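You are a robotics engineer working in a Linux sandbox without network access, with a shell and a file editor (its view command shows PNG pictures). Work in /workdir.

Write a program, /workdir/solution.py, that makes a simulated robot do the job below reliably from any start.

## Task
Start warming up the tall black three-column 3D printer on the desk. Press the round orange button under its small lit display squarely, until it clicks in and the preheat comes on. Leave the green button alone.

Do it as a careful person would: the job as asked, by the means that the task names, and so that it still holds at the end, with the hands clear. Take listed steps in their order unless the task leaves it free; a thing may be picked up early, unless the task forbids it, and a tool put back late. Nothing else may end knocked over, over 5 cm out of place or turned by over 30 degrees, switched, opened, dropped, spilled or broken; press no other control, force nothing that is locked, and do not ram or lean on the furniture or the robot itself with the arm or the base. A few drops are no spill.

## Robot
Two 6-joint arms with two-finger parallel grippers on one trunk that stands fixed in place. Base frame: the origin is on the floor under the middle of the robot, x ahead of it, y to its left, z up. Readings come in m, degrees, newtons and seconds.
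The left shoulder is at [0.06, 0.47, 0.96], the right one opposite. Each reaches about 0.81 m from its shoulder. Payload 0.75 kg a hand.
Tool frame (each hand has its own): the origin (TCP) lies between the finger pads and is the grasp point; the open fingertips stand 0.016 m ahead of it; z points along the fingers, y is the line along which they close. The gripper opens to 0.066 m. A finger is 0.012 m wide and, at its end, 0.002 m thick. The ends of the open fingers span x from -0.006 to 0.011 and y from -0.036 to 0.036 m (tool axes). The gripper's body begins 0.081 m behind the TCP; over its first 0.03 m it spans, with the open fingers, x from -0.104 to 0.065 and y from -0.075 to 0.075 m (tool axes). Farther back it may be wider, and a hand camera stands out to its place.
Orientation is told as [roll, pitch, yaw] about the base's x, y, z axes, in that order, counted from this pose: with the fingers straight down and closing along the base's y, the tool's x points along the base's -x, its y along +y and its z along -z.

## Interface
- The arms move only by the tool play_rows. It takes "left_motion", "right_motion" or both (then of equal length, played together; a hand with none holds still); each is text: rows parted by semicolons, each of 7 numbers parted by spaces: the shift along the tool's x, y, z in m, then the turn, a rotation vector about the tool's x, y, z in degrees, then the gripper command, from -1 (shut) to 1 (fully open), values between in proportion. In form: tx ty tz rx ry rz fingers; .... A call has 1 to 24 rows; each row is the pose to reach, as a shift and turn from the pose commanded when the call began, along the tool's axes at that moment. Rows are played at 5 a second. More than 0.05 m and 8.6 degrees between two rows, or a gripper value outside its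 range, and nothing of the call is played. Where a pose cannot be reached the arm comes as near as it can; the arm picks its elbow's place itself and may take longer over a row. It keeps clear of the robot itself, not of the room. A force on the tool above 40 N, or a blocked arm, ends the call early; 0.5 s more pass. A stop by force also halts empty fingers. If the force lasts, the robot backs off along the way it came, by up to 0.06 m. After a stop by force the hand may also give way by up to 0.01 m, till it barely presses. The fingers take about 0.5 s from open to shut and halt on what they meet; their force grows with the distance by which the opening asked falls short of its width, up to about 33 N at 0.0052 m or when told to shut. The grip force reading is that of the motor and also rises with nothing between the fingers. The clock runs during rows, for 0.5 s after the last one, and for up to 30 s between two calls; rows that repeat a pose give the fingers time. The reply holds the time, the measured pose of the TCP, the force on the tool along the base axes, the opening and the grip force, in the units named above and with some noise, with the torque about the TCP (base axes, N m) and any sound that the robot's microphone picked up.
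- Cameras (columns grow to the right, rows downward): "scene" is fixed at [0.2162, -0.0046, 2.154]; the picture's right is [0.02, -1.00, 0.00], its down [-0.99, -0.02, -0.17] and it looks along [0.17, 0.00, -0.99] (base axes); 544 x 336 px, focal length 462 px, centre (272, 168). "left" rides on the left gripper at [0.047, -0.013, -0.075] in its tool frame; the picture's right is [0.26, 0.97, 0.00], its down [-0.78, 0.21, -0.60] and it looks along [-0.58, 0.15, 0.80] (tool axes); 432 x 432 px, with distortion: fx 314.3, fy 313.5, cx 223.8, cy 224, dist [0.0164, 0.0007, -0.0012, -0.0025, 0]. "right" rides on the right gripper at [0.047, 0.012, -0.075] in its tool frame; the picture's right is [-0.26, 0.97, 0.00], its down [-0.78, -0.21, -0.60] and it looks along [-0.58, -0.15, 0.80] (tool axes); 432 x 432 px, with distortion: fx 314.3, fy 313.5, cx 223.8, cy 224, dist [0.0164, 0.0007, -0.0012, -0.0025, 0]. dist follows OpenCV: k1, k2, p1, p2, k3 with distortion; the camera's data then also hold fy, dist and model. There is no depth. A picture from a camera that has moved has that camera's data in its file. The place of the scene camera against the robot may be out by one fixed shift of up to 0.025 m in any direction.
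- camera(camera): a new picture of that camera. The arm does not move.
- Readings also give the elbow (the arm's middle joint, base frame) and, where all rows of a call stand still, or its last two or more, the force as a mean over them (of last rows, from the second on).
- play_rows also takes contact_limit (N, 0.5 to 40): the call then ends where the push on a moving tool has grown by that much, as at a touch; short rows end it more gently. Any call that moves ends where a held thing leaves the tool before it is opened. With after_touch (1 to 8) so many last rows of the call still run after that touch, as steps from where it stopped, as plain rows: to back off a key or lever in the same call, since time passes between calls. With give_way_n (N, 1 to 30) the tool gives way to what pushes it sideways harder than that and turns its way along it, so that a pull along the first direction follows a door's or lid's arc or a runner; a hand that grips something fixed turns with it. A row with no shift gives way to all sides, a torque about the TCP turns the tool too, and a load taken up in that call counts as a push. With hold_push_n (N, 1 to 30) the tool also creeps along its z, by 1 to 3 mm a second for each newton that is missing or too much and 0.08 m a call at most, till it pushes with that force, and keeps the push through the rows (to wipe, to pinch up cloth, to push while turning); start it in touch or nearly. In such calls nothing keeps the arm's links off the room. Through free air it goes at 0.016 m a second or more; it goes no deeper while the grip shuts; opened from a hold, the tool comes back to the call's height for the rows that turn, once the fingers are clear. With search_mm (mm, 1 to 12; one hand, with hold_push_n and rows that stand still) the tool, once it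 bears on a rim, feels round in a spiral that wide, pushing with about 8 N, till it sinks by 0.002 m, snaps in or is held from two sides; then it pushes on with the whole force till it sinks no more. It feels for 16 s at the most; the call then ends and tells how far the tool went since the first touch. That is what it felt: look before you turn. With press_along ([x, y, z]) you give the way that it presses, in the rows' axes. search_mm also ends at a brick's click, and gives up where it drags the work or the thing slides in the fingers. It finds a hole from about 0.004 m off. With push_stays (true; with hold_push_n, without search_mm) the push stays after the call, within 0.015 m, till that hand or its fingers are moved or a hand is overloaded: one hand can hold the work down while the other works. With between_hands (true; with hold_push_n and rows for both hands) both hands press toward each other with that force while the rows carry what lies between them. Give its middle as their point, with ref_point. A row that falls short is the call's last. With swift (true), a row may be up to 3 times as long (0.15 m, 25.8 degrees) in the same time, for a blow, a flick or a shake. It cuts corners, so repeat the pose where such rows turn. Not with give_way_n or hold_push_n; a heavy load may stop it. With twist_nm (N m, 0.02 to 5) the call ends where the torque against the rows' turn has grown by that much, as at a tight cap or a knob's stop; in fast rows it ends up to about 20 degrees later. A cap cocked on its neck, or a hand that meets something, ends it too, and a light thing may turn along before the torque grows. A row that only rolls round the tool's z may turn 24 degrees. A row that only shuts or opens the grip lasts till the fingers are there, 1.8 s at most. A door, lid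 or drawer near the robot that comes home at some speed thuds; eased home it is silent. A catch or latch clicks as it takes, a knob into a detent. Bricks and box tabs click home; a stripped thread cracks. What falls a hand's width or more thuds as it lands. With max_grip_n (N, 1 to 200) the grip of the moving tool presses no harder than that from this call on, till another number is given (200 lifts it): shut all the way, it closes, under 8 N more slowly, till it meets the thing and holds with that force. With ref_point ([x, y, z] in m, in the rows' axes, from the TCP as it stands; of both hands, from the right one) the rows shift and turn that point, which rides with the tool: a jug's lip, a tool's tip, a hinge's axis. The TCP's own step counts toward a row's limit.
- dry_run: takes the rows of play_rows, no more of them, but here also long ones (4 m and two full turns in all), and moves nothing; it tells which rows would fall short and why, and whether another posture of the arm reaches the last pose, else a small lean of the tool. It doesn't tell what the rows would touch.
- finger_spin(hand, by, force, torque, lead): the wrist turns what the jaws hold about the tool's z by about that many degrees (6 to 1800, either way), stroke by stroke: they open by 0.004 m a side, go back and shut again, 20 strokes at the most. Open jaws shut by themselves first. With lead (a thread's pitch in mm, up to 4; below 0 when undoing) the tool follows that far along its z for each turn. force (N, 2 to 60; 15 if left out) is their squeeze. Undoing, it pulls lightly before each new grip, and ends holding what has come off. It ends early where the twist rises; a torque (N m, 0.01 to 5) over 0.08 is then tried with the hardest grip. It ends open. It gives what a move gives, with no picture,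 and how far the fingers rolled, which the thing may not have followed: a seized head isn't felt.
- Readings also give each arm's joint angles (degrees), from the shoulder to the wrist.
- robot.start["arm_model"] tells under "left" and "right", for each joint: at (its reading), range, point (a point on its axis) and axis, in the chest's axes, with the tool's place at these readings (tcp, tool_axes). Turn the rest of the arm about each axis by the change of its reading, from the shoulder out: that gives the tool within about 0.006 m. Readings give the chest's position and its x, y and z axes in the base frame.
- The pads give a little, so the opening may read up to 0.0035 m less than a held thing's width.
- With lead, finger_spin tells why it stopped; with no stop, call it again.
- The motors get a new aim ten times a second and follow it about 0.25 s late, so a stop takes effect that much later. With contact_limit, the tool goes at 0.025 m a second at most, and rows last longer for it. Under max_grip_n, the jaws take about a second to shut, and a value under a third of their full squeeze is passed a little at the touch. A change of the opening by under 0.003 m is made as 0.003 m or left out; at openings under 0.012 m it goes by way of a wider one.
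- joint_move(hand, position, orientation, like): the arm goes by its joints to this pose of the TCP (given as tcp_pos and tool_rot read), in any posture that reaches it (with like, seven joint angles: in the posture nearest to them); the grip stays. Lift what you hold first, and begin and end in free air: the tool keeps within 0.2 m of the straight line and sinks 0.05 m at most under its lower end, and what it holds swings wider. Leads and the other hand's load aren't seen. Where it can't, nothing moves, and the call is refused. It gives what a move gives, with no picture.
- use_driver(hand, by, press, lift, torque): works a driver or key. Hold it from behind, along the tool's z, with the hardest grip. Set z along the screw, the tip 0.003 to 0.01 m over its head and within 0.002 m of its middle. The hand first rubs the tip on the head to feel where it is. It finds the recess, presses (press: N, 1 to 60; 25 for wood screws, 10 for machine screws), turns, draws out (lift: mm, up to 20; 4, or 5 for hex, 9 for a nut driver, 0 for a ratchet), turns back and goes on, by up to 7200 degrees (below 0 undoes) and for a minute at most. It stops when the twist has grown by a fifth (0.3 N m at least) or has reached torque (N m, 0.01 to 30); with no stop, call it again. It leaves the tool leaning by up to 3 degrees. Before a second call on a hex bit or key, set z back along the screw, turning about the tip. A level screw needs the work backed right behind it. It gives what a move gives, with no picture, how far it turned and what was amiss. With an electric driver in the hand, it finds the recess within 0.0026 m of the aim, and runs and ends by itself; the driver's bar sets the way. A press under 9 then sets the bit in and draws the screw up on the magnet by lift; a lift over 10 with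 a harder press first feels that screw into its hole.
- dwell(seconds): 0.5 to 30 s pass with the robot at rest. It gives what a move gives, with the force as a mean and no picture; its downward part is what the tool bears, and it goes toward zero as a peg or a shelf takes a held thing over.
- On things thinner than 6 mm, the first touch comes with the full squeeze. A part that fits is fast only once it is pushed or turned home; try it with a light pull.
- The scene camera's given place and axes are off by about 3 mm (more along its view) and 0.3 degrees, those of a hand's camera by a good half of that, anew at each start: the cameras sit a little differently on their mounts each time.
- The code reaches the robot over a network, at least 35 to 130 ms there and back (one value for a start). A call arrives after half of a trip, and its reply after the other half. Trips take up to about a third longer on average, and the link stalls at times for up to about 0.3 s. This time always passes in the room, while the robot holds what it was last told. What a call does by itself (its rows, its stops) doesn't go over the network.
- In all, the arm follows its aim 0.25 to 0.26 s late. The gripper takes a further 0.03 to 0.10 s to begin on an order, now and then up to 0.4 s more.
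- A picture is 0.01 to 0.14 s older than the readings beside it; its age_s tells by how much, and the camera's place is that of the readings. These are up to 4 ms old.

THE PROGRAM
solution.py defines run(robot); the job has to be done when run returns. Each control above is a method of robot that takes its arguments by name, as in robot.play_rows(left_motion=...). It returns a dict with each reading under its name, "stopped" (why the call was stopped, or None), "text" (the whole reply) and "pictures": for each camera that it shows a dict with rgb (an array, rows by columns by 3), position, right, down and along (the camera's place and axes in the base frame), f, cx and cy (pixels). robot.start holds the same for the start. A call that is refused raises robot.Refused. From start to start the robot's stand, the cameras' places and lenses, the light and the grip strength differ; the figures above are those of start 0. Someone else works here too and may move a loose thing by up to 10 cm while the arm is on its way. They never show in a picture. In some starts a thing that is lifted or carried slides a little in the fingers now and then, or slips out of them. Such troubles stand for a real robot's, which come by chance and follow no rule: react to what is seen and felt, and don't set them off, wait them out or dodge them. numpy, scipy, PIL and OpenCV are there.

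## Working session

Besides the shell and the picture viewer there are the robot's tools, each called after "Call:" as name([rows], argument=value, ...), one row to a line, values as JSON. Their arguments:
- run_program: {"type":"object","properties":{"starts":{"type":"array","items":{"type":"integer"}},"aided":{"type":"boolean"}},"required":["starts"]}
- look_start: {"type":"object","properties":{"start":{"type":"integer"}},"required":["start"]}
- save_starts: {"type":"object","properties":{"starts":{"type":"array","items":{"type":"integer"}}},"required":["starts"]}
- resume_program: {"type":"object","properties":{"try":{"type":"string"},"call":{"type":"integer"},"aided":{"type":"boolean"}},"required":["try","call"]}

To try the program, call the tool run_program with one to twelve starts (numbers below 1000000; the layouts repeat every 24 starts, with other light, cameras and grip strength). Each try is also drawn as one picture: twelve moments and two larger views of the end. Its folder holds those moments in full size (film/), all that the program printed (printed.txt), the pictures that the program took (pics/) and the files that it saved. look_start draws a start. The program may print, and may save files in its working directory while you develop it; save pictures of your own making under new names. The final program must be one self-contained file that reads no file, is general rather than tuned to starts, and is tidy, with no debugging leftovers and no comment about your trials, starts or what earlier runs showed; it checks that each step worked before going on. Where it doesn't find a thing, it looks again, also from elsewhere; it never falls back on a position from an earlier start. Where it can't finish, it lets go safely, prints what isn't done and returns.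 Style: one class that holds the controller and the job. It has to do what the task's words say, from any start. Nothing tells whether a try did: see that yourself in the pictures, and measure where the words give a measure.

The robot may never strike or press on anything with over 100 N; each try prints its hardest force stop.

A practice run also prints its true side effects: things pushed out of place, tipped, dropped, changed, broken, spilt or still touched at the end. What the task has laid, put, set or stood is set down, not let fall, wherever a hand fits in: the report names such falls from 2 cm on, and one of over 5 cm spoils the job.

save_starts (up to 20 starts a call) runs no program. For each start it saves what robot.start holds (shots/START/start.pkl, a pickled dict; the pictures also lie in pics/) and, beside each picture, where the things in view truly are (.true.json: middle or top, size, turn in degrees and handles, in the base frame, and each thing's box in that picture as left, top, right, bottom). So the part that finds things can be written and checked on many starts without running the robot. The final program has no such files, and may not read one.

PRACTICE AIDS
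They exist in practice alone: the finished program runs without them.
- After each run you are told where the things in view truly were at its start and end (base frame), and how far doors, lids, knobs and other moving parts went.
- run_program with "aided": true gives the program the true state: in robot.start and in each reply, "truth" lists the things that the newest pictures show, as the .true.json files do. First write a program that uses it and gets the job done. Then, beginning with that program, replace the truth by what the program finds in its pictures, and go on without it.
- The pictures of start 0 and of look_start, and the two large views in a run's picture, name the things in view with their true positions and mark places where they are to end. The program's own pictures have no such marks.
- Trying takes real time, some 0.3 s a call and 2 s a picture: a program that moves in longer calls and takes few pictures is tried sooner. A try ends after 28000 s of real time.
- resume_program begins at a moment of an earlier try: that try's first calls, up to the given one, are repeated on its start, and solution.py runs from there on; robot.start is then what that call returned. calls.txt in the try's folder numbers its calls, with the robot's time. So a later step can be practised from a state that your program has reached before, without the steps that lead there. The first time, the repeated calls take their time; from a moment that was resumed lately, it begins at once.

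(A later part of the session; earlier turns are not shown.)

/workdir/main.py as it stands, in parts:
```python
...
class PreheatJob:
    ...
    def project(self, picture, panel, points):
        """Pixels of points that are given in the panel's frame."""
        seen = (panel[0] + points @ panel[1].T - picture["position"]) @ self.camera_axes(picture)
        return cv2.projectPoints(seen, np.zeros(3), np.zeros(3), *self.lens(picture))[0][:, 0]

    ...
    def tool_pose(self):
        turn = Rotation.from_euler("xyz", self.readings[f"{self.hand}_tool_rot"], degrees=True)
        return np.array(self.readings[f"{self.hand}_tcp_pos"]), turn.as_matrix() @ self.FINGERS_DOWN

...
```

```bash
cd /workdir && ls && cat main.py
```

```text
ba.py
contact.py
dbg.py
disp.py
feat.py
main.py
mont.py
pics
runs
sheet.py
shots
solution.py
start0
t_model.py
t_scene.py
"""Start the delta printer's preheat with one square press of its orange button.

The scene camera gives a first fix on the control panel. From there the hand camera steers the
shut fingertips onto the button, because the arm's own readings are too coarse for that. The
button toggles, so it is pressed again only when the display shows that the preheat is off.

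A pose is a pair (position, axes) in the base frame, with the axes as columns. The panel's frame
has its origin in the middle of the orange button's face, x into the panel, y left and z up.
"""
import cv2
import numpy as np
from scipy.optimize import least_squares
from scipy.spatial.transform import Rotation


class PreheatJob:
    # The control panel, in its own frame (m).
    BUTTON_DIAMETER = 0.018
    ORANGE = np.array([[x, radius * np.cos(a), radius * np.sin(a)]
                       for x, radius in ((0.0, 0.0072), (0.0018, 0.009), (0.0055, 0.009))
                       for a in np.linspace(0, 2 * np.pi, 48, endpoint=False)])
    GREEN = ORANGE + [0.0, -0.036, 0.0]
    LETTERING = np.array([[0.0078, y, z] for y, z in (
        (0.0082, 0.0368), (0.0082, 0.0421), (0.0071, 0.0432), (-0.0441, 0.0432), (-0.0419, 0.0368))])
    DISPLAY = np.array([[0.0078, y, z] for y, z in (
        (0.012, 0.048), (-0.048, 0.048), (-0.048, 0.032), (0.012, 0.032))])
    THREE_DIGITS = 0.365  # the temperature's share of the line lies above this from 100 degrees on
    STEADY = 0.08  # two views of the same reading differ by less than this

    # The hand.
    SIDE = {"left": 1.0, "right": -1.0}
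    OPEN, SHUT = 1.0, -1.0
    FINGERTIP = np.array([0.001, 0.0, 0.016])
    FINGERS_DOWN = np.diag([-1.0, 1.0, -1.0])
    FACING = np.array([[0.0, 0.0, 1.0], [0.0, -1.0, 0.0], [1.0, 0.0, 0.0]])  # camera on top

    # Places of the fingertip in the panel's frame, and the limits of the press (m, N).
    OVERVIEW = np.array([-0.16, 0.0, 0.06])
    READING_PLACE = np.array([-0.075, 0.0, 0.015])
    APPROACH_GAPS = (0.100, 0.070, 0.045, 0.028, 0.016, 0.008)
    PRESS_STEP = 0.002
    MAX_DEPTH = 0.010
    MAX_LEAD = 0.022
    MAX_PUSH = 30.0
    ATTEMPTS = 4

    # Outlines are compared by how far they reach in these picture directions.
    DIRECTIONS = np.array([[np.cos(a), np.sin(a)]
                           for a in np.linspace(0, 2 * np.pi, 24, endpoint=False)])

    def __init__(self, robot):
        self.robot = robot
        self.readings = robot.start
        self.hand = "left"
        self.grip = {"left": self.OPEN, "right": self.OPEN}
        self.panel = None
        self.picture = None
        self.clicked = False

    # ---------------------------------------------------------------- seeing

    @staticmethod
    def lens(picture):
        matrix = np.array([[picture["f"], 0.0, picture["cx"]],
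                           [0.0, picture.get("fy", picture["f"]), picture["cy"]],
                           [0.0, 0.0, 1.0]])
        return matrix, np.array(picture.get("dist", np.zeros(5)), float)

    @staticmethod
    def camera_axes(picture):
        return np.column_stack([picture["right"], picture["down"], picture["along"]])

    def project(self, picture, panel, points):
        """Pixels of points that are given in the panel's frame."""
        seen = (panel[0] + points @ panel[1].T - picture["position"]) @ self.camera_axes(picture)
        return cv2.projectPoints(seen, np.zeros(3), np.zeros(3), *self.lens(picture))[0][:, 0]

    def ray(self, picture, pixel):
        x, y = cv2.undistortPoints(np.array([[pixel]], float), *self.lens(picture))[0, 0]
        return self.camera_axes(picture) @ [x, y, 1.0]

    @staticmethod
    def outline(strength, region, level):
        """Sub-pixel convex outline of what exceeds the level within the region."""
        zoom = 4
        grown = cv2.dilate(region.astype(np.uint8), np.ones((5, 5), np.uint8))
        x, y, w, h = cv2.boundingRect(grown)
        fine = cv2.resize((strength * grown)[y:y + h, x:x + w], None, fx=zoom, fy=zoom,
                          interpolation=cv2.INTER_LINEAR)
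        points = cv2.findNonZero((fine > level).astype(np.uint8))
        if points is None:
            return None
        return (cv2.convexHull(points)[:, 0] + 0.5) / zoom - 0.5 + [x, y]

    def blobs(self, strength, floor):
        """Outlines, at half their peak, of the strongest patches of one colour."""
        joined = cv2.morphologyEx((strength > floor).astype(np.uint8), cv2.MORPH_CLOSE,
                                  np.ones((3, 3), np.uint8))
        count, labels, stats, _ = cv2.connectedComponentsWithStats(joined)
        weight = np.bincount(labels.ravel(), strength.ravel(), count)
        found = []
        for label in 1 + np.argsort(-weight[1:])[:8]:
            if stats[label, cv2.CC_STAT_AREA] >= 8:
                region = labels == label
                found.append(self.outline(strength, region, np.percentile(strength[region], 85) / 2))
        return [points for points in found if points is not None and len(points) > 4]

    @staticmethod
    def middle_and_width(points):
        middle, radius = cv2.minEnclosingCircle(points.astype(np.float32))
        return np.array(middle), 2 * radius

    def button_pairs(self, picture):
        """Outlines of an orange and a green patch of like size, side by side."""
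        smooth = cv2.GaussianBlur(picture["rgb"].astype(np.float32), (0, 0), 0.6)
        red, green, blue = cv2.split(smooth)
        rows, columns = np.indices(red.shape)
        for green_outline in self.blobs(green - np.maximum(red, blue), 18):
            middle, width = self.middle_and_width(green_outline)
            size = 2 * int(0.8 * width) + 3
            orangeness = cv2.morphologyEx(np.maximum(red - green, 0), cv2.MORPH_TOPHAT,
                                          np.ones((size, size), np.uint8))
            orangeness *= np.hypot(columns - middle[0], rows - middle[1]) < 3.2 * width
            for orange_outline in self.blobs(orangeness, max(25, 0.35 * orangeness.max())):
                if 0.6 < self.middle_and_width(orange_outline)[1] / width < 1.6:
                    yield orange_outline, green_outline

    def lettering(self, picture, panel):
        """Outline of the cyan lettering, if there is any where the display should be."""
        red, green, blue = cv2.split(picture["rgb"].astype(np.float32))
        corners = np.clip(self.project(picture, panel, self.DISPLAY), -2000, 2000)
        region = np.zeros(red.shape, np.uint8)
        cv2.fillConvexPoly(region, np.round(corners).astype(np.int32), 1)
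        region = cv2.dilate(region, np.ones((3, 3), np.uint8)) > 0
        if np.count_nonzero(region & (np.minimum(green, blue) - red > 30)) < 6:
            return None
        glow = blue * (blue > 0.9 * np.maximum(red, green))
        return self.outline(glow, region, 0.6 * np.percentile(glow[region], 99))

    def fit_panel(self, picture, guess, trusted_axes, spread, parts):
        """The pose that lays the (model, outline) parts over each other, and its misfit in pixels.

        The axes are held near the trusted ones, within the spread (degrees about x, y, z).
        The robust loss lets the fingers hide some of an outline.
        """
        height, width = picture["rgb"].shape[:2]
        measured = []
        for model, points in parts:
            reach = points @ self.DIRECTIONS.T
            ends = points[reach.argmax(axis=0)]
            inside = np.all((ends > 1) & (ends < [width - 2, height - 2]), axis=1)
            measured.append((model, self.DIRECTIONS[inside], reach.max(axis=0)[inside]))

        def pose(x):
            turn = Rotation.from_rotvec(x[3:6], degrees=True).as_matrix()
            return guess + x[:3] / 1000, turn @ trusted_axes

        def misfit(x):
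            panel = pose(x)
            return np.concatenate([
                (self.project(picture, panel, model) @ directions.T).max(axis=0) + blur - reach
                for (model, directions, reach), blur in zip(measured, (x[6], x[6], x[7]))])

        x = np.zeros(8)
        for scale in (3.0, 1.0, 0.4):
            def residuals(x):
                error = misfit(x)
                robust = np.sign(error) * scale * np.sqrt(np.log1p((error / scale) ** 2))
                return np.concatenate([robust / 0.4, x[3:6] / spread, x[6:] / 0.4])
            x = least_squares(residuals, x, max_nfev=40).x
        return pose(x), np.median(np.abs(misfit(x)))

    def find_panel(self, picture, trusted_axes, spread, needs_display=True):
        """The panel's pose in this picture, or None."""
        best, least = None, 0.9
        for orange, green in self.button_pairs(picture):
            (middle, _), (_, width) = self.middle_and_width(orange), self.middle_and_width(green)
            guess = (picture["position"]
                     + self.ray(picture, middle) * picture["f"] * self.BUTTON_DIAMETER / width)
            parts = [(self.ORANGE, orange), (self.GREEN, green)]
            panel, misfit = self.fit_panel(picture, guess, trusted_axes, np.minimum(spread, [5, 1, 30]), parts)
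            letters = self.lettering(picture, panel)
            if letters is not None:
                parts.append((self.LETTERING, letters))
                panel, misfit = self.fit_panel(picture, panel[0], trusted_axes, np.array(spread), parts)
            if misfit < least and (letters is not None or not needs_display):
                best, least = panel, misfit
        self.misfit = least
        return best

    def display_patch(self):
        """The display from the newest picture, flattened and scaled to 0..1; None if cut off."""
        corners = self.project(self.picture, self.panel, self.DISPLAY).astype(np.float32)
        letters = self.project(self.picture, self.panel, self.LETTERING)
        height, width = self.picture["rgb"].shape[:2]
        if (np.any(letters < 2) or np.any(letters > [width - 3, height - 3])
                or self.lettering(self.picture, self.panel) is None):
            return None
        flat = np.float32([[0, 0], [240, 0], [240, 64], [0, 64]])
        patch = cv2.warpPerspective(self.picture["rgb"][..., 1].astype(np.float32),
                                    cv2.getPerspectiveTransform(corners, flat), (240, 64))
        dark, lit = np.percentile(patch, [30, 98])
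        return np.clip((patch - dark) / (lit - dark), 0, 1).astype(np.float32)

    @staticmethod
    def temperature_share(patch):
        """How much of the line its first word, the temperature, takes up."""
        lit = np.flatnonzero(np.count_nonzero(patch > 0.6, axis=0) > 1)
        space = np.diff(lit).argmax()
        return (lit[space] - lit[0]) / (lit[-1] - lit[0])

    @staticmethod
    def display_change(before, after):
        """The largest mean difference over a digit's width, once the patches are aligned."""
        inner = after[4:-4, 4:-4]
        x, y = cv2.minMaxLoc(cv2.matchTemplate(before, inner, cv2.TM_SQDIFF))[2]
        difference = before[y:y + inner.shape[0], x:x + inner.shape[1]] - inner
        return cv2.blur(np.abs(cv2.GaussianBlur(difference, (0, 0), 1.5)), (20, 28)).max()

    # ---------------------------------------------------------------- moving

    def tool_pose(self):
        turn = Rotation.from_euler("xyz", self.readings[f"{self.hand}_tool_rot"], degrees=True)
        return np.array(self.readings[f"{self.hand}_tcp_pos"]), turn.as_matrix() @ self.FINGERS_DOWN

    def tip_in_panel(self):
        position, axes = self.tool_pose()
        return (position + axes @ self.FINGERTIP - self.panel[0]) @ self.panel[1]

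    def pose_at(self, place):
        """The tool's pose that faces the panel with the fingertip at this place of its frame."""
        axes = self.panel[1] @ self.FACING
        return self.panel[0] + self.panel[1] @ place - axes @ self.FINGERTIP, axes

    def offset_to(self, pose):
        """Shift and turn, in the tool's axes, from where the tool is read to be to this pose."""
        position, axes = self.tool_pose()
        turn = Rotation.from_matrix(axes.T @ pose[1]).as_rotvec(degrees=True)
        return np.concatenate([(pose[0] - position) @ axes, turn])

    def motion(self, offsets):
        rows = [" ".join(f"{value:.5f}" for value in (*offset, self.grip[self.hand])) for offset in offsets]
        return {f"{self.hand}_motion": "; ".join(rows)}

    def note(self, reply):
        self.readings = reply
        self.clicked |= "click" in str(reply.get("heard"))

    def play(self, offsets):
        self.note(self.robot.play_rows(**self.motion(offsets)))

    def wait(self, seconds):
        self.note(self.robot.dwell(seconds=seconds))

    def move(self, pose, pace=0.035):
        """Go straight to the pose, by at most the pace (m) a row, and settle there."""
        for _ in range(4):
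            offset = self.offset_to(pose)
            count = int(max(np.linalg.norm(offset[:3]) / pace, np.linalg.norm(offset[3:]) / 7)) + 1
            shares = [min(row / count, 1.0) for row in range(1, count + 2)][:24]
            self.play([offset * share for share in shares])
            if self.readings["stopped"]:
                raise RuntimeError(f"the {self.hand} arm was stopped: {self.readings['stopped']}")
            if shares[-1] == 1.0:
                return

    def half_rolled(self, pose):
        """The pose a quarter turn short of its roll, on the side where the wrist has room."""
        roll = Rotation.from_euler("z", -90 * self.SIDE[self.hand], degrees=True).as_matrix()
        return pose[0], pose[1] @ roll

    def travel(self, pose):
        """A long move through free air, with the fingers open to clear the camera's view."""
        self.grip[self.hand] = self.OPEN
        if np.linalg.norm(self.offset_to(pose)[3:]) > 120:
            self.move(self.half_rolled(pose))
        self.move(pose)
        if np.linalg.norm(self.offset_to(pose)[:3]) > 0.015:
            self.move(pose)

    def shift(self, along_panel_axes):
        """One short row, without turning."""
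        shift = self.panel[1] @ along_panel_axes @ self.tool_pose()[1]
        self.play([np.concatenate([shift, np.zeros(3)])])

    # ---------------------------------------------------------------- the job

    def take_picture(self, camera):
        return self.robot.camera(camera=camera)["pictures"][camera]

    def look(self, first=False):
        """Update the panel's pose from the hand camera; False if it isn't seen."""
        spread = (5.0, 5.0, 8.0) if first else (0.7, 0.7, 0.7)
        for _ in range(2):
            picture = self.take_picture(self.hand)
            panel = self.find_panel(picture, self.panel[1], spread, needs_display=first)
            if panel is not None:
                self.picture, self.panel = picture, panel
                return True
        return False

    def look_out(self, y, yaw=0.0):
        """A pose above the robot's own front edge that faces the room."""
        side = self.SIDE[self.hand]
        turn = Rotation.from_euler("z", side * yaw, degrees=True).as_matrix()
        return np.array([0.26, side * y, 1.20]), turn @ self.FACING

    def search(self):
        """Find the panel with the scene camera, or else with each hand's from several places."""
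        for _ in range(2):
            self.panel = self.find_panel(self.take_picture("scene"), np.eye(3), (0.4, 0.4, 30.0))
            if self.panel is not None:
                return
        for self.hand in sorted(self.SIDE, key=lambda hand: hand != self.hand):
            for y, yaw in ((0.40, 0.0), (0.20, 0.0), (0.05, 0.0), (0.05, -30.0)):
                self.travel(self.look_out(y, yaw))
                self.panel = self.find_panel(self.take_picture(self.hand), np.eye(3), (4.0, 4.0, 30.0))
                if self.panel is not None:
                    return
            self.travel(self.look_out(0.45))
        raise RuntimeError("the printer's panel was not found")

    def choose_hand(self):
        """Keep the hand in use unless the button is clearly on the other side."""
        side = self.SIDE[self.hand]
        if side * self.panel[0][1] < -0.04:
            if side * self.tool_pose()[0][1] < 0.35:
                self.travel(self.look_out(0.45))
            self.hand = "right" if self.hand == "left" else "left"

    def face_panel(self):
        """Bring a hand in front of the panel, with the panel in its camera."""
        self.search()
        self.choose_hand()
        for aside in ((0, 0, 0), (-0.02, 0.04, -0.04), (-0.02, -0.04, 0.04)):
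            self.travel(self.pose_at(self.OVERVIEW + aside))
            if self.look(first=True):
                return True
        return False

    def steer_to(self, place, tolerance):
        """Move and look until the camera shows the fingertip at this place, square to the panel."""
        for _ in range(5):
            self.move(self.pose_at(place), pace=0.02 if place[0] < -0.04 else 0.006)
            if not self.look():
                return False
            error = self.tip_in_panel() - place
            lean = np.linalg.norm(self.offset_to(self.pose_at(place))[3:5])
            if np.linalg.norm(error[1:]) < tolerance and abs(error[0]) < 3 * tolerance and lean < 5:
                return True
        return False

    def read_display(self):
        """The display as seen from the reading place; the hand moves only if it has to."""
        for rise in (0.0, 0.0, 0.01, 0.02):
            place = self.READING_PLACE + [-rise, 0.0, rise]
            if np.linalg.norm(self.tip_in_panel() - place) > 0.012:
                self.move(self.pose_at(place), pace=0.02)
            patch = self.display_patch() if self.look() else None
            if patch is not None:
                return patch
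        return None

    def approach(self):
        """Steer the shut fingertips to just in front of the middle of the button."""
        self.grip[self.hand] = self.SHUT
        for gap in self.APPROACH_GAPS:
            rise = 0.15 * max(gap - 0.02, 0.0)
            if not self.steer_to(np.array([-gap, 0.0, rise]), 0.0012 + 0.1 * gap):
                return False
        return True

    def press(self):
        """Push in along the button's axis, never easing off, until it clicks or a limit is met."""
        self.clicked = False
        idle_force = np.array(self.readings[f"{self.hand}_wrist_force"])
        aim = self.tip_in_panel()[0]
        while not self.clicked:
            depth, *beside = self.tip_in_panel()
            push = (idle_force - self.readings[f"{self.hand}_wrist_force"]) @ self.panel[1][:, 0]
            if (self.readings["stopped"] or depth > self.MAX_DEPTH or aim - depth > self.MAX_LEAD
                    or push > self.MAX_PUSH or np.linalg.norm(beside) > self.BUTTON_DIAMETER / 2):
                break
            aim += self.PRESS_STEP
            self.shift([self.PRESS_STEP, *np.clip(-0.5 * np.array(beside), -0.001, 0.001)])

    def back_off(self, distance):
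        """Draw the hand straight back along its fingers."""
        count = int(distance / 0.015) + 1
        self.play([[0, 0, -distance * row / count, 0, 0, 0] for row in range(1, count + 1)])

    def preheat_is_on(self):
        """Watch the temperature until it holds still: at three digits the preheat is on.

        None if the display can't be read or never settles.
        """
        before = self.read_display()
        for _ in range(20):
            if before is None:
                break
            self.wait(3.0)
            after = self.read_display()
            if after is not None and self.display_change(before, after) < self.STEADY:
                return self.temperature_share(after) > self.THREE_DIGITS
            before = after
        return None

    def withdraw(self):
        """Take the hand well clear of the printer."""
        if self.panel is not None and self.tool_pose()[1][:, 2] @ self.panel[1][:, 0] > 0.9:
            distance = self.tip_in_panel()[0] - self.OVERVIEW[0]
            if distance > 0.01:
                self.back_off(min(distance, 0.2))

    def start_preheat(self):
        for _ in range(self.ATTEMPTS):
            if self.face_panel() and self.approach():
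                self.press()
                self.back_off(0.045)
                heard = "clicked" if self.clicked else "was not heard to click"
                is_on = self.preheat_is_on()
                if is_on is None:
                    raise RuntimeError(f"the button {heard}, but the display gave no steady reading")
                if is_on:
                    print(f"Done: the button {heard} and the display shows the printer hot.")
                    return
                print(f"The button {heard}, and the printer is still cold.")
            else:
                print("The fingertip could not be lined up with the button.")
            self.withdraw()
        raise RuntimeError(f"no success in {self.ATTEMPTS} attempts")

    def run(self):
        try:
            self.start_preheat()
        except (RuntimeError, self.robot.Refused) as problem:
            print(f"Not done, the preheat is not known to be on: {problem}.")
        self.withdraw()


def run(robot):
    PreheatJob(robot).run()
```

```bash
cd /workdir && cat dbg.py && echo ------- && diff <(cat main.py) solution.py | head -150; ls runs
```

```text
# ---- debug wrapper (practice only)
import pickle
np.set_printoptions(precision=1,suppress=True,linewidth=200)
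class Dbg(PreheatJob):
    patches=[]
    def note(self,r):
        super().note(r)
        now=[round(t['now']*1e3,1) for t in r.get('truth',[]) if 'delta' in t['name'] and 'button' in t['name']]
        print(' t',r['time_s'],'tip',None if self.panel is None else self.tip_in_panel()*1e3,'F',r[self.hand+'_wrist_force'],now,r['stopped'] or '',r.get('heard',''),'SHORT' if 'out of reach' in r['text'] else '')
    def look(self,first=False):
        ok=super().look(first)
        print('   look',ok,'tip',self.tip_in_panel()*1e3,'panel',self.panel[0]*1e3,Rotation.from_matrix(self.panel[1]).as_rotvec(degrees=True),'lean',self.offset_to(self.pose_at(np.zeros(3)))[3:],round(self.misfit,2))
        return ok
    def press(self):
        super().press()
        p=self.take_picture(self.hand);pan=self.find_panel(p,self.panel[1],(.7,.7,.7),False)
        if pan is not None:
            keep=self.panel;self.panel=pan;print('   CONTACT tip',self.tip_in_panel()*1e3,round(self.misfit,2));self.panel=keep
    def read_display(self):
        p=super().read_display()
        if p is not None:
            print('   display share %.3f'%self.temperature_share(p),'change %.3f'%self.display_change(self.patches[-1],p) if self.patches else '')
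            self.patches.append(p);cv2.imwrite('display.png',(np.vstack(self.patches)*255).astype(np.uint8))
        return p
def run(robot):
    Dbg(robot).run()
-------
442a443,488
> 
> # ---- debug wrapper (practice only)
> import pickle
> np.set_printoptions(precision=1,suppress=True,linewidth=200)
> class Dbg(PreheatJob):
>     patches=[]
>     def note(self,r):
>         super().note(r)
>         now=[round(t['now']*1e3,1) for t in r.get('truth',[]) if 'delta' in t['name'] and 'button' in t['name']]
>         print(' t',r['time_s'],'tip',None if self.panel is None else self.tip_in_panel()*1e3,'F',r[self.hand+'_wrist_force'],now,r['stopped'] or '',r.get('heard',''),'SHORT' if 'out of reach' in r['text'] else '')
>     def look(self,first=False):
>         ok=super().look(first)
>         print('   look',ok,'tip',self.tip_in_panel()*1e3,'panel',self.panel[0]*1e3,Rotation.from_matrix(self.panel[1]).as_rotvec(degrees=True),'lean',self.offset_to(self.pose_at(np.zeros(3)))[3:],round(self.misfit,2))
>         return ok
>     def press(self):
>         super().press()
>         p=self.take_picture(self.hand);pan=self.find_panel(p,self.panel[1],(.7,.7,.7),False)
>         if pan is not None:
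>             keep=self.panel;self.panel=pan;print('   CONTACT tip',self.tip_in_panel()*1e3,round(self.misfit,2));self.panel=keep
>     def read_display(self):
>         p=super().read_display()
>         if p is not None:
>             print('   display share %.3f'%self.temperature_share(p),'change %.3f'%self.display_change(self.patches[-1],p) if self.patches else '')
>             self.patches.append(p);cv2.imwrite('display.png',(np.vstack(self.patches)*255).astype(np.uint8))
>         return p
> def run(robot):
>     Dbg(robot).run()
> def run(robot):
>     J=Dbg(robot);J.face_panel()
>     g=.028
>     for gap in (.1,.07,.045): J.steer_to(np.array([-gap,-0.01,.15*gap+.003]),.0012+.1*gap)
>     pos,ax=J.tool_pose();c=(J.picture['position']-pos)@ax;a=J.FINGERTIP+[.005,0,0]
>     k=g/(a-c)[2];place=np.array([0,-.018,0])-J.FACING@(a+(a-c)*k-J.FINGERTIP)
>     J.grip['left']=2*.036/(1+k)/.066-1
>     J.steer_to(place,.002)
>     log=[(J.readings,J.picture,J.panel)]
>     J.grip['left']=-1
>     J.steer_to(np.array([-.016,0,0]),.003);log.append((J.readings,J.picture,J.panel))
>     J.steer_to(np.array([-.008,0,0]),.002);log.append((J.readings,J.picture,J.panel))
>     c=[]
>     for i in range(9):
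>         J.shift([.002,0,0]);now=[t['now'] for t in J.readings['truth'] if 'preheat' in t['name']][0]
>         if now>.0002:
>             c.append(J.tip_in_panel()[0]-now);print('CONTACT DEPTH',c);log.append((J.readings,J.take_picture('left'),J.panel));break
>     pickle.dump((log,c),open('log.pkl','wb'))
>     J.back_off(.03)
002_start1
003_start0
004_start0
005_start0
006_start0
007_start1
007_start2
007_start3
007_start4
009_start1
009_start2
009_start3
010_start2
011_start2
012_start0
012_start1
012_start2
012_start3
012_start4
012_start5
012_start6
012_start7
```

```bash
cd /workdir && cat > t_tip.py <<'EOF'
import pickle,numpy as np,cv2,sys
from scipy.spatial.transform import Rotation
import main
J=main.PreheatJob.__new__(main.PreheatJob);J.hand='left'
rows=[]
for s in range(8):
    log,c=pickle.load(open(f'runs/012_start{s}/log.pkl','rb'))
    tiles=[]
    for r,p,pan in log:
        J.readings=r;J.panel=pan
        pos,ax=J.tool_pose()
        tip=pos+ax@np.array([.006,0,.016])
        u=J.project(p,(tip,np.eye(3)),np.zeros((1,3)))[0]
        im=p['rgb'][...,::-1].copy()
        x0,y0=int(u[0])-80,int(u[1])-50
        t=cv2.resize(im[y0:y0+100,x0:x0+160],None,fx=3,fy=3,interpolation=cv2.INTER_CUBIC)
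        cv2.drawMarker(t,(int((u[0]-x0+.5)*3),int((u[1]-y0+.5)*3)),(255,0,255),cv2.MARKER_CROSS,8,1)
        cv2.putText(t,str(s),(3,15),0,.5,(255,255,255))
        tiles.append(t)
    while len(tiles)<4:tiles.append(np.zeros_like(tiles[0]))
    rows.append(np.hstack(tiles))
    print(s,c,u)
cv2.imwrite('pics/s.png',np.vstack(rows[:4]));cv2.imwrite('pics/s2.png',np.vstack(rows[4:]))
EOF
python3 t_tip.py
```

```text
0 [] [230.51390285 156.76550162]
1 [np.float64(0.0009640658295770627)] [231.5085251  160.54681709]
2 [np.float64(-0.0026832316660354905)] [229.71926552 160.97452132]
3 [np.float64(-0.0019411782204428313)] [228.24558112 161.51791943]
4 [] [230.03158136 158.42083437]
5 [np.float64(0.0009690194179763202)] [226.57692239 157.75267113]
6 [np.float64(0.0021715105897525426)] [225.7283194  158.27718292]
7 [np.float64(0.0026961199111600028)] [228.4575169  160.24886591]
```

View /workdir/pics/s.png

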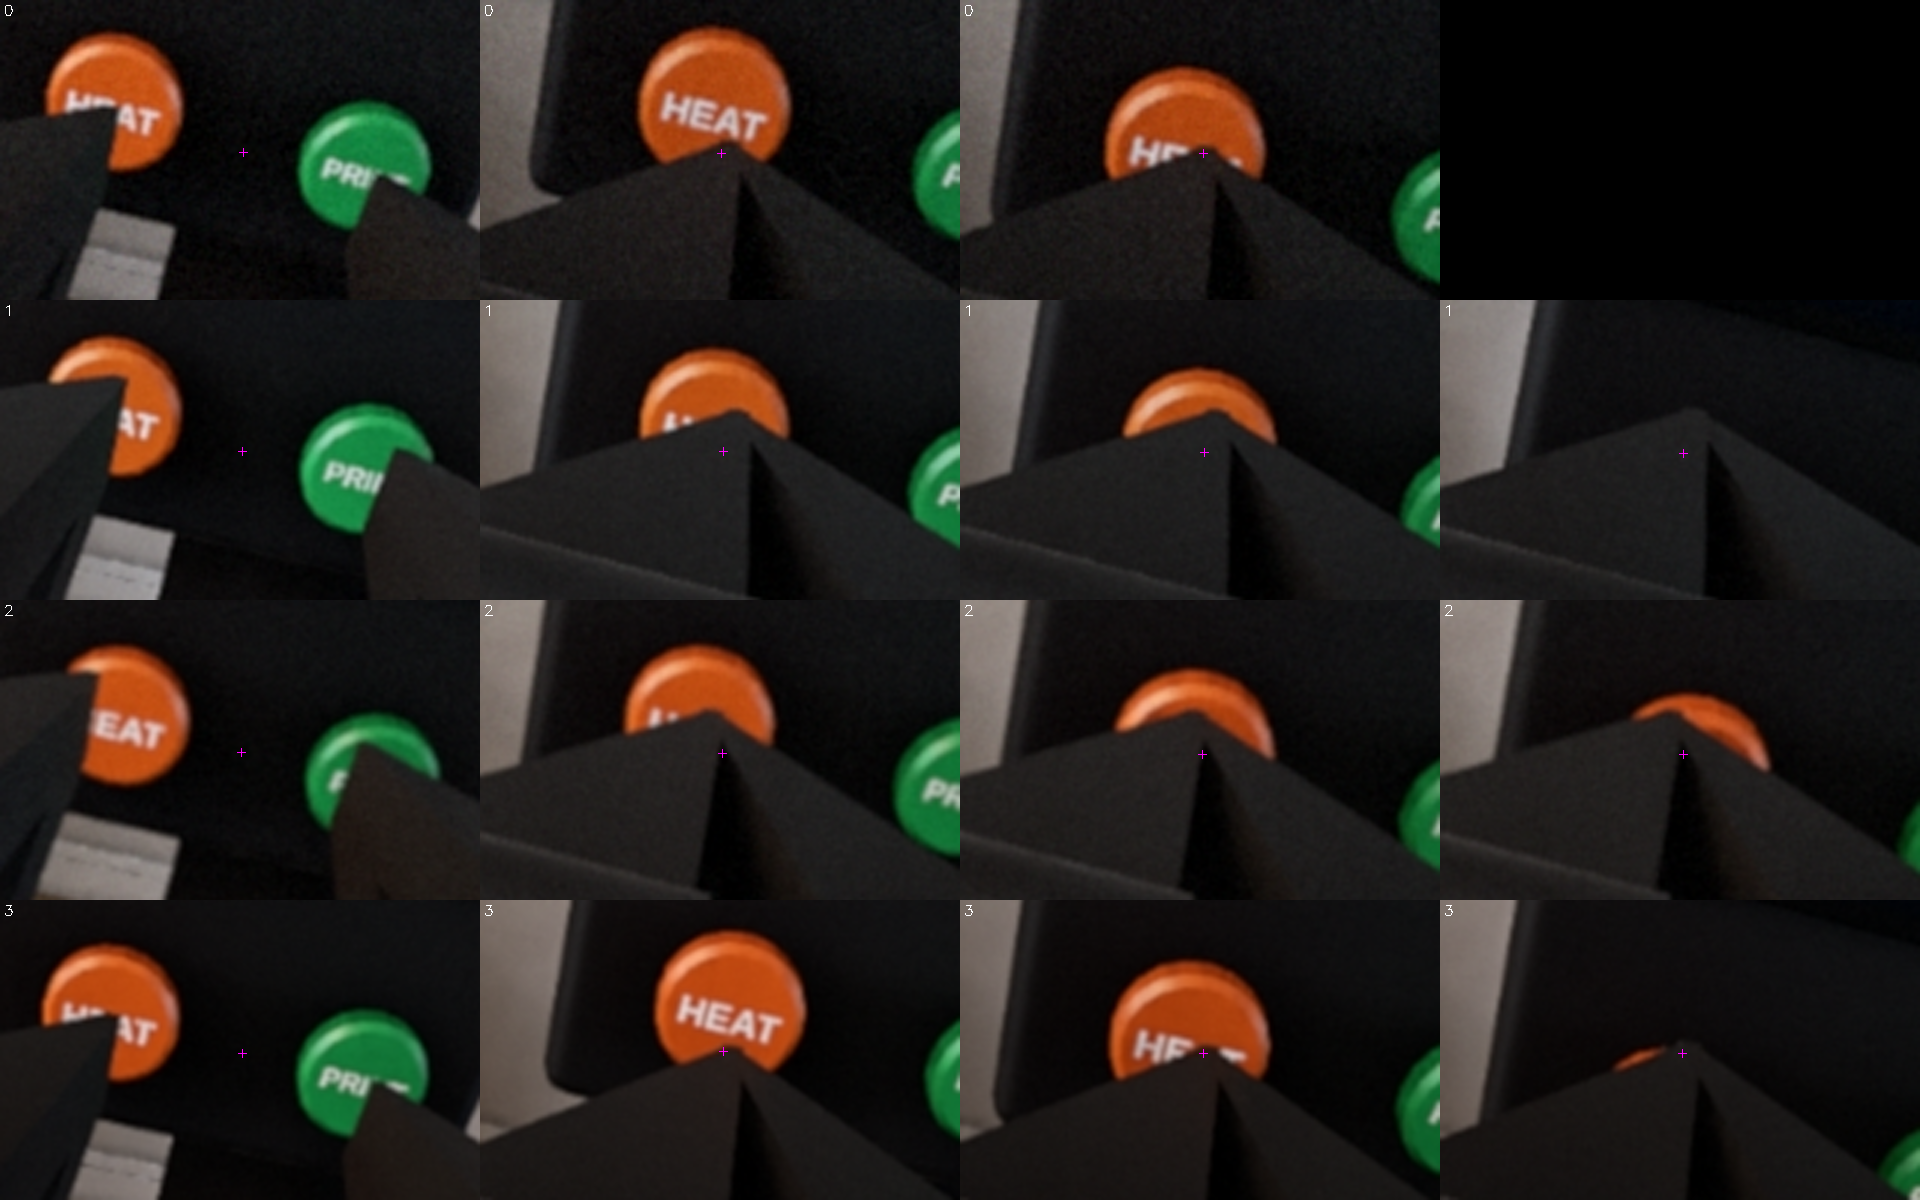

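View /workdir/pics/s2.png

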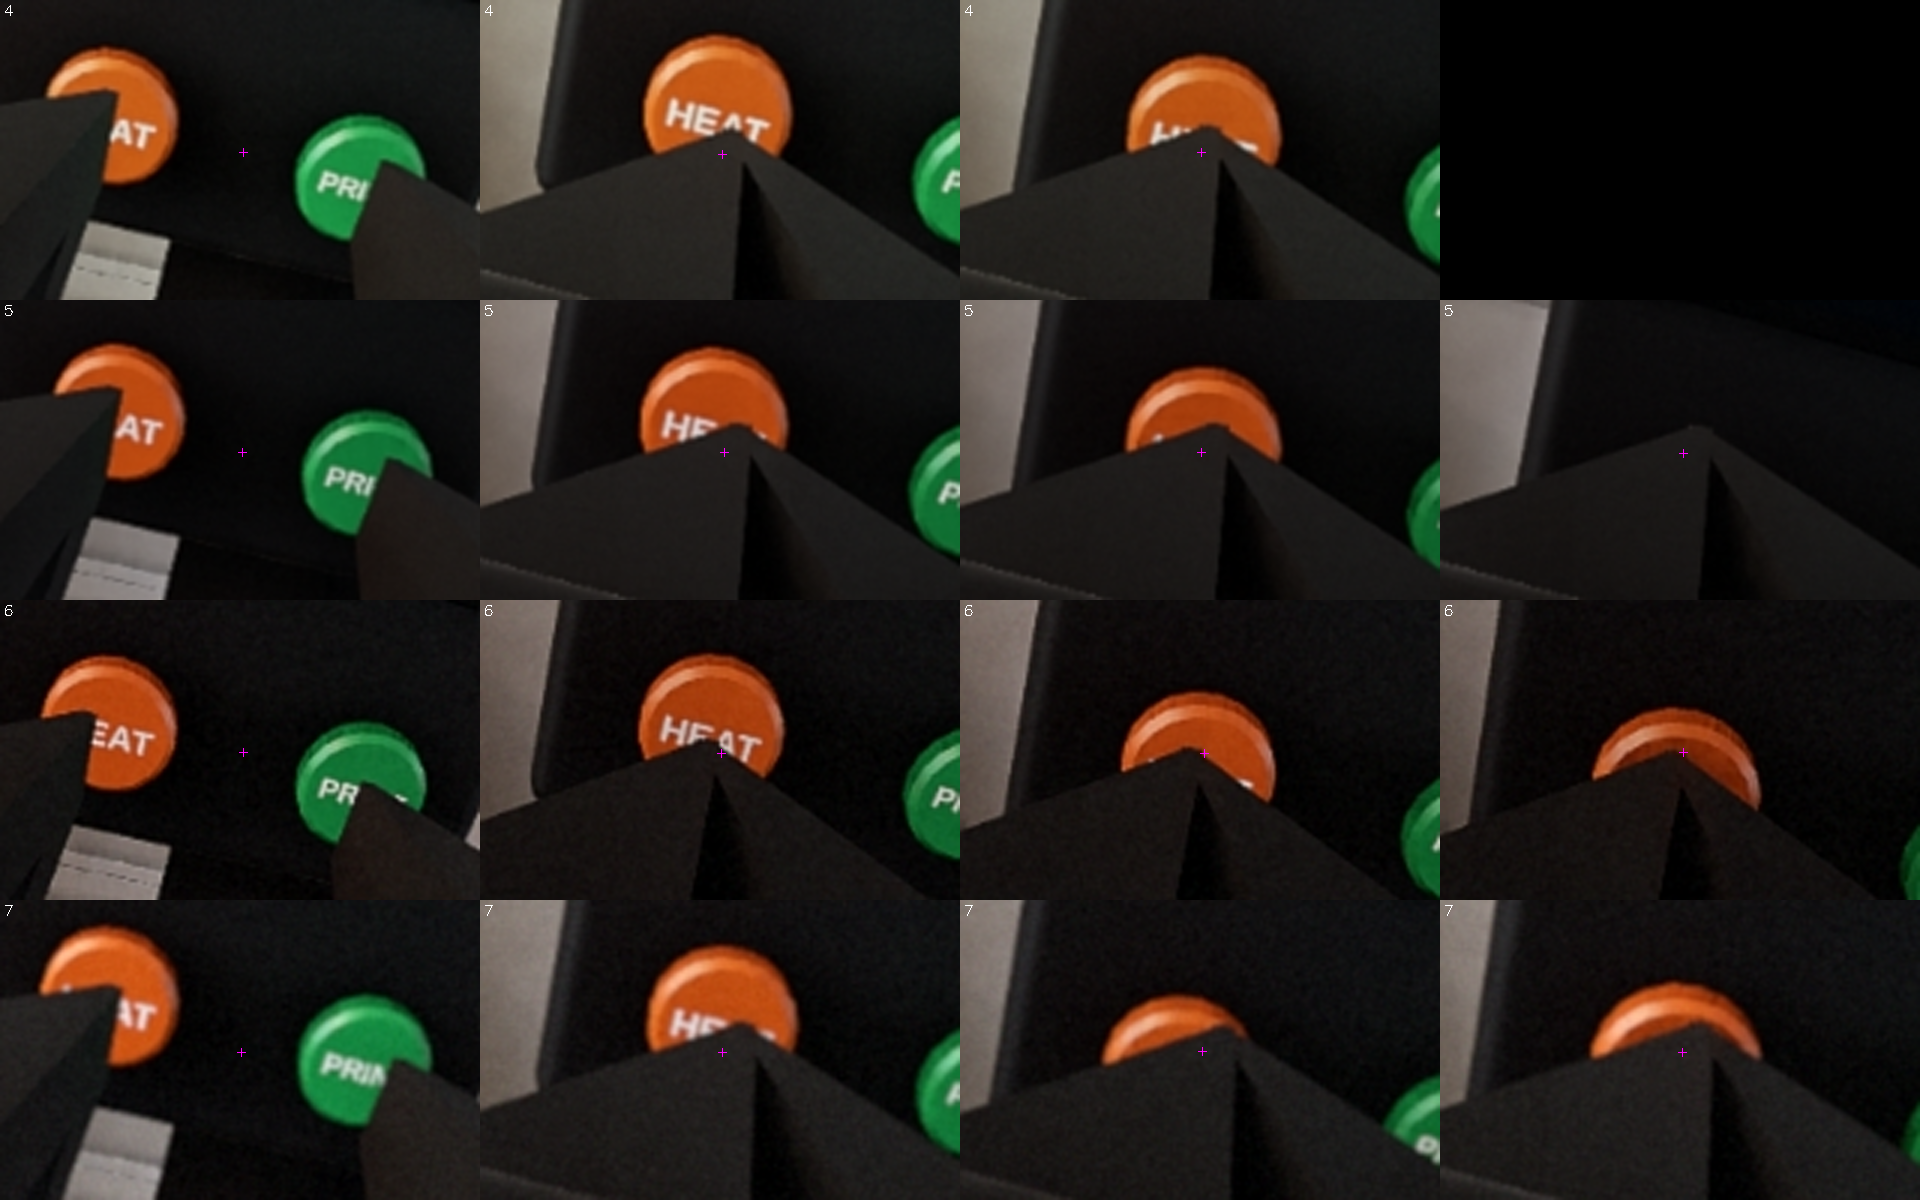

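```bash
cd /workdir && cat > t_jac.py <<'EOF'
import pickle,numpy as np
from scipy.spatial.transform import Rotation as R
np.set_printoptions(precision=3,suppress=True,linewidth=200)
st=pickle.load(open('shots/0/start.pkl','rb'))
M=st['arm_model']['left']
print(M)
EOF
python3 t_jac.py; cat runs/009_start2/calls.txt | cut -c1-150; cat runs/009_start2/printed.txt | head -70
```

```text
{'at': [0.13, -19.21, 0.0, 90.77, -0.14, 108.91, 0.07], 'range': [[-175.0, 175.0], [-104.0, 70.0], [0.0, 0.0], [2.0, 178.0], [-175.0, 175.0], [-105.0, 126.0], [-175.0, 175.0]], 'point': [[0.06, 0.47, -0.0481], [0.06, 0.47, 0.0], [0.06, 0.47, 0.0], [0.0175, 0.4701, 0.3029], [0.2073, 0.4697, 0.3661], [0.3021, 0.4694, 0.3978], [0.3013, 0.4697, 0.293]], 'axis': [[0.0, 0.0, -1.0], [0.0023, 1.0, 0.0], [0.0, 0.0, 0.0], [0.0023, 1.0, 0.0], [-0.9487, 0.0022, -0.3163], [0.0015, 1.0, 0.0022], [0.0082, -0.0023, 1.0]], 'slides': [False, False, False, False, False, False, False], 'tcp': [0.3006, 0.4699, 0.198], 'tool_axes': [[-1.0, -0.0004, 0.0074], [-0.0004, 1.0, 0.0023], [-0.0074, 0.0023, -1.0]]}
1 0.1 s camera
2 4.5 s play_rows
3 7.9 s play_rows
4 8.0 s camera
5 9.4 s play_rows
6 9.5 s camera
7 10.6 s play_rows
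8 10.6 s camera
9 11.8 s play_rows
10 11.9 s camera
11 13.2 s play_rows
12 13.2 s camera
13 14.7 s play_rows
14 14.8 s camera
15 15.9 s play_rows
16 15.9 s camera
17 17.2 s play_rows
18 17.3 s camera
19 18.6 s play_rows
20 18.6 s camera
21 19.5 s play_rows
22 20.3 s play_rows
23 21.0 s play_rows
24 21.8 s play_rows
25 22.6 s play_rows
26 22.6 s camera
27 24.2 s play_rows
28 25.6 s play_rows
29 25.6 s camera
30 29.3 s dwell
31 29.3 s camera
 t 4.5 tip [-158.6    0.3   54.7] F [-1.8, 20.7, -4.6] [-0.0, -0.0]   
 t 7.9 tip [-161.    -3.4   54.6] F [0.3, 3.2, -1.1] [-0.0, -0.0]   
   look True tip [-146.8   21.2   26.9] panel [ 459.3  -38.5 1171.1] [-1.3 -4.9 -3.9] lean [-3.6  4.6 -1.6] 0.11
 t 9.4 tip [-104.7    4.9   16.5] F [-5.8, 21.1, -3.6] [-0.0, -0.0]   
   look True tip [-101.4    4.5   23.4] panel [ 456.6  -38.3 1163.7] [-0.6 -4.9 -4.2] lean [-0.3  0.2  0.5] 0.13
 t 10.6 tip [-98.5  -1.2  13.4] F [-3.3, 12.7, -0.7] [-0.0, -0.0]   
   look True tip [-97.1  -0.6  14.6] panel [ 455.2  -38.9 1162.9] [-0.6 -5.1 -4.2] lean [0.2 0.3 0.4] 0.14
 t 11.8 tip [-69.2   1.4   6.8] F [-5.9, 18.3, -3.6] [-0.0, -0.0]   
   look True tip [-68.6  -0.4  11. ] panel [ 455.2  -37.5 1159. ] [-0.3 -5.5 -4.6] lean [-0.4  0.2  0.4] 0.17
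 t 13.2 tip [-43.7  -1.3   3.5] F [-7.6, 21.7, -3.4] [-0.0, -0.0]   
   look True tip [-43.1  -3.2   6.7] panel [ 455.1  -35.8 1156.1] [ 0.  -5.9 -4.8] lean [-0.4  0.6  0.3] 0.15
 t 14.7 tip [-28.8  -1.4   4. ] F [-8.5, 21.4, -3.3] [-0.0, -0.0]   
   look True tip [-28.7  -2.    5.6] panel [ 455.1  -35.5 1154.2] [ 0.1 -5.5 -5.3] lean [-0.4 -0.4 -0.1] 0.19
 t 15.9 tip [-27.7  -1.8   1.4] F [1.5, -7.6, 5.4] [-0.0, -0.0]   
   look True tip [-27.   -1.4   2. ] panel [ 454.4  -35.8 1153.6] [ 0.2 -5.5 -5.2] lean [-0.  -0.5  0.2] 0.13
 t 17.2 tip [-16.7   2.2   0.1] F [-8.6, 21.7, -3.2] [-0.0, -0.0]   
   look True tip [-16.9   1.4   1.3] panel [ 454.8  -35.2 1152.2] [ 0.3 -5.  -5.5] lean [-0.2 -0.7  0. ] 0.14
 t 18.6 tip [-8.2 -0.4 -1.5] F [-9.0, 22.8, -4.6] [-0.0, -0.0]   
   look True tip [-8.4 -1.4 -0.5] panel [ 455.3  -34.2 1151.2] [ 0.4 -5.  -5.7] lean [-0.   0.3 -0.1] 0.19
 t 19.5 tip [-7.2 -2.  -1. ] F [-10.0, 22.1, -2.9] [-0.0, -0.0]   
 t 20.3 tip [-4.4 -0.5 -0.9] F [-7.8, 17.6, -2.6] [-0.0, -0.0]   
 t 21.0 tip [-2.2 -0.1  0.3] F [-10.3, 22.7, -4.5] [0.1, -0.0]   
 t 21.8 tip [-1.7  0.1  0.3] F [-10.6, 22.3, -3.7] [0.7, -0.0]   
 t 22.6 tip [ 0.8 -0.2  0.4] F [-13.0, 26.7, -4.4] [3.0, -0.0]  click 
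   CONTACT tip [-0.2 -1.2  1.2] 0.55
 t 24.2 tip [-39.3  -6.3 -21.8] F [8.1, -24.4, -1.4] [-0.0, -0.0]   
 t 25.6 tip [-75.3  -0.8  19.1] F [6.8, -21.5, 0.1] [-0.0, -0.0]   
   look True tip [-75.4   4.4  11.3] panel [ 454.3  -38.7 1159.5] [-0.3 -5.4 -5.1] lean [ 0.5 -0.2 -0.5] 0.16
   display share 0.324 
 t 29.3 tip [-75.9   4.9  11.7] F [6.2, -19.4, 0.0] [-0.0, -0.0]   
   look True tip [-75.6   4.9  11.9] panel [ 454.   -38.6 1159.6] [-0.3 -5.6 -5.1] lean [ 0.4 -0.  -0.6] 0.14
Traceback (most recent call last):
  File "solution.py", line 469, in run
    Dbg(robot).run()
    ~~~~~~~~~~~~~~^^
  File "solution.py", line 435, in run
    self.start_preheat()
    ~~~~~~~~~~~~~~~~~~^^
  File "solution.py", line 421, in start_preheat
    is_on = self.preheat_is_on()
  File "solution.py", line 402, in preheat_is_on
    after = self.read_display()
  File "solution.py", line 465, in read_display
    print('   display share %.3f'%self.temperature_share(p),'change %.3f'%self.display_change(self.patches[-1],p) if self.patches else '')
                                                                          ~~~~~~~~~~~~~~~~~~~^^^^^^^^^^^^^^^^^^^^
  File "solution.py", line 216, in display_change
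    x, y = cv2.minMaxLoc(cv2.matchTemplate(before, inner, cv2.TM_SQDIFF))[2]
                         ~~~~~~~~~~~~~~~~~^^^^^^^^^^^^^^^^^^^^^^^^^^^^^^
cv2.error: OpenCV(4.12.0) /io/opencv/modules/imgproc/src/templmatch.cpp:1168: error: (-215:Assertion failed) (depth == CV_8U || depth == CV_32F) && type == _templ.type() && _img.dims() <= 2 in function 'matchTemplate'
```

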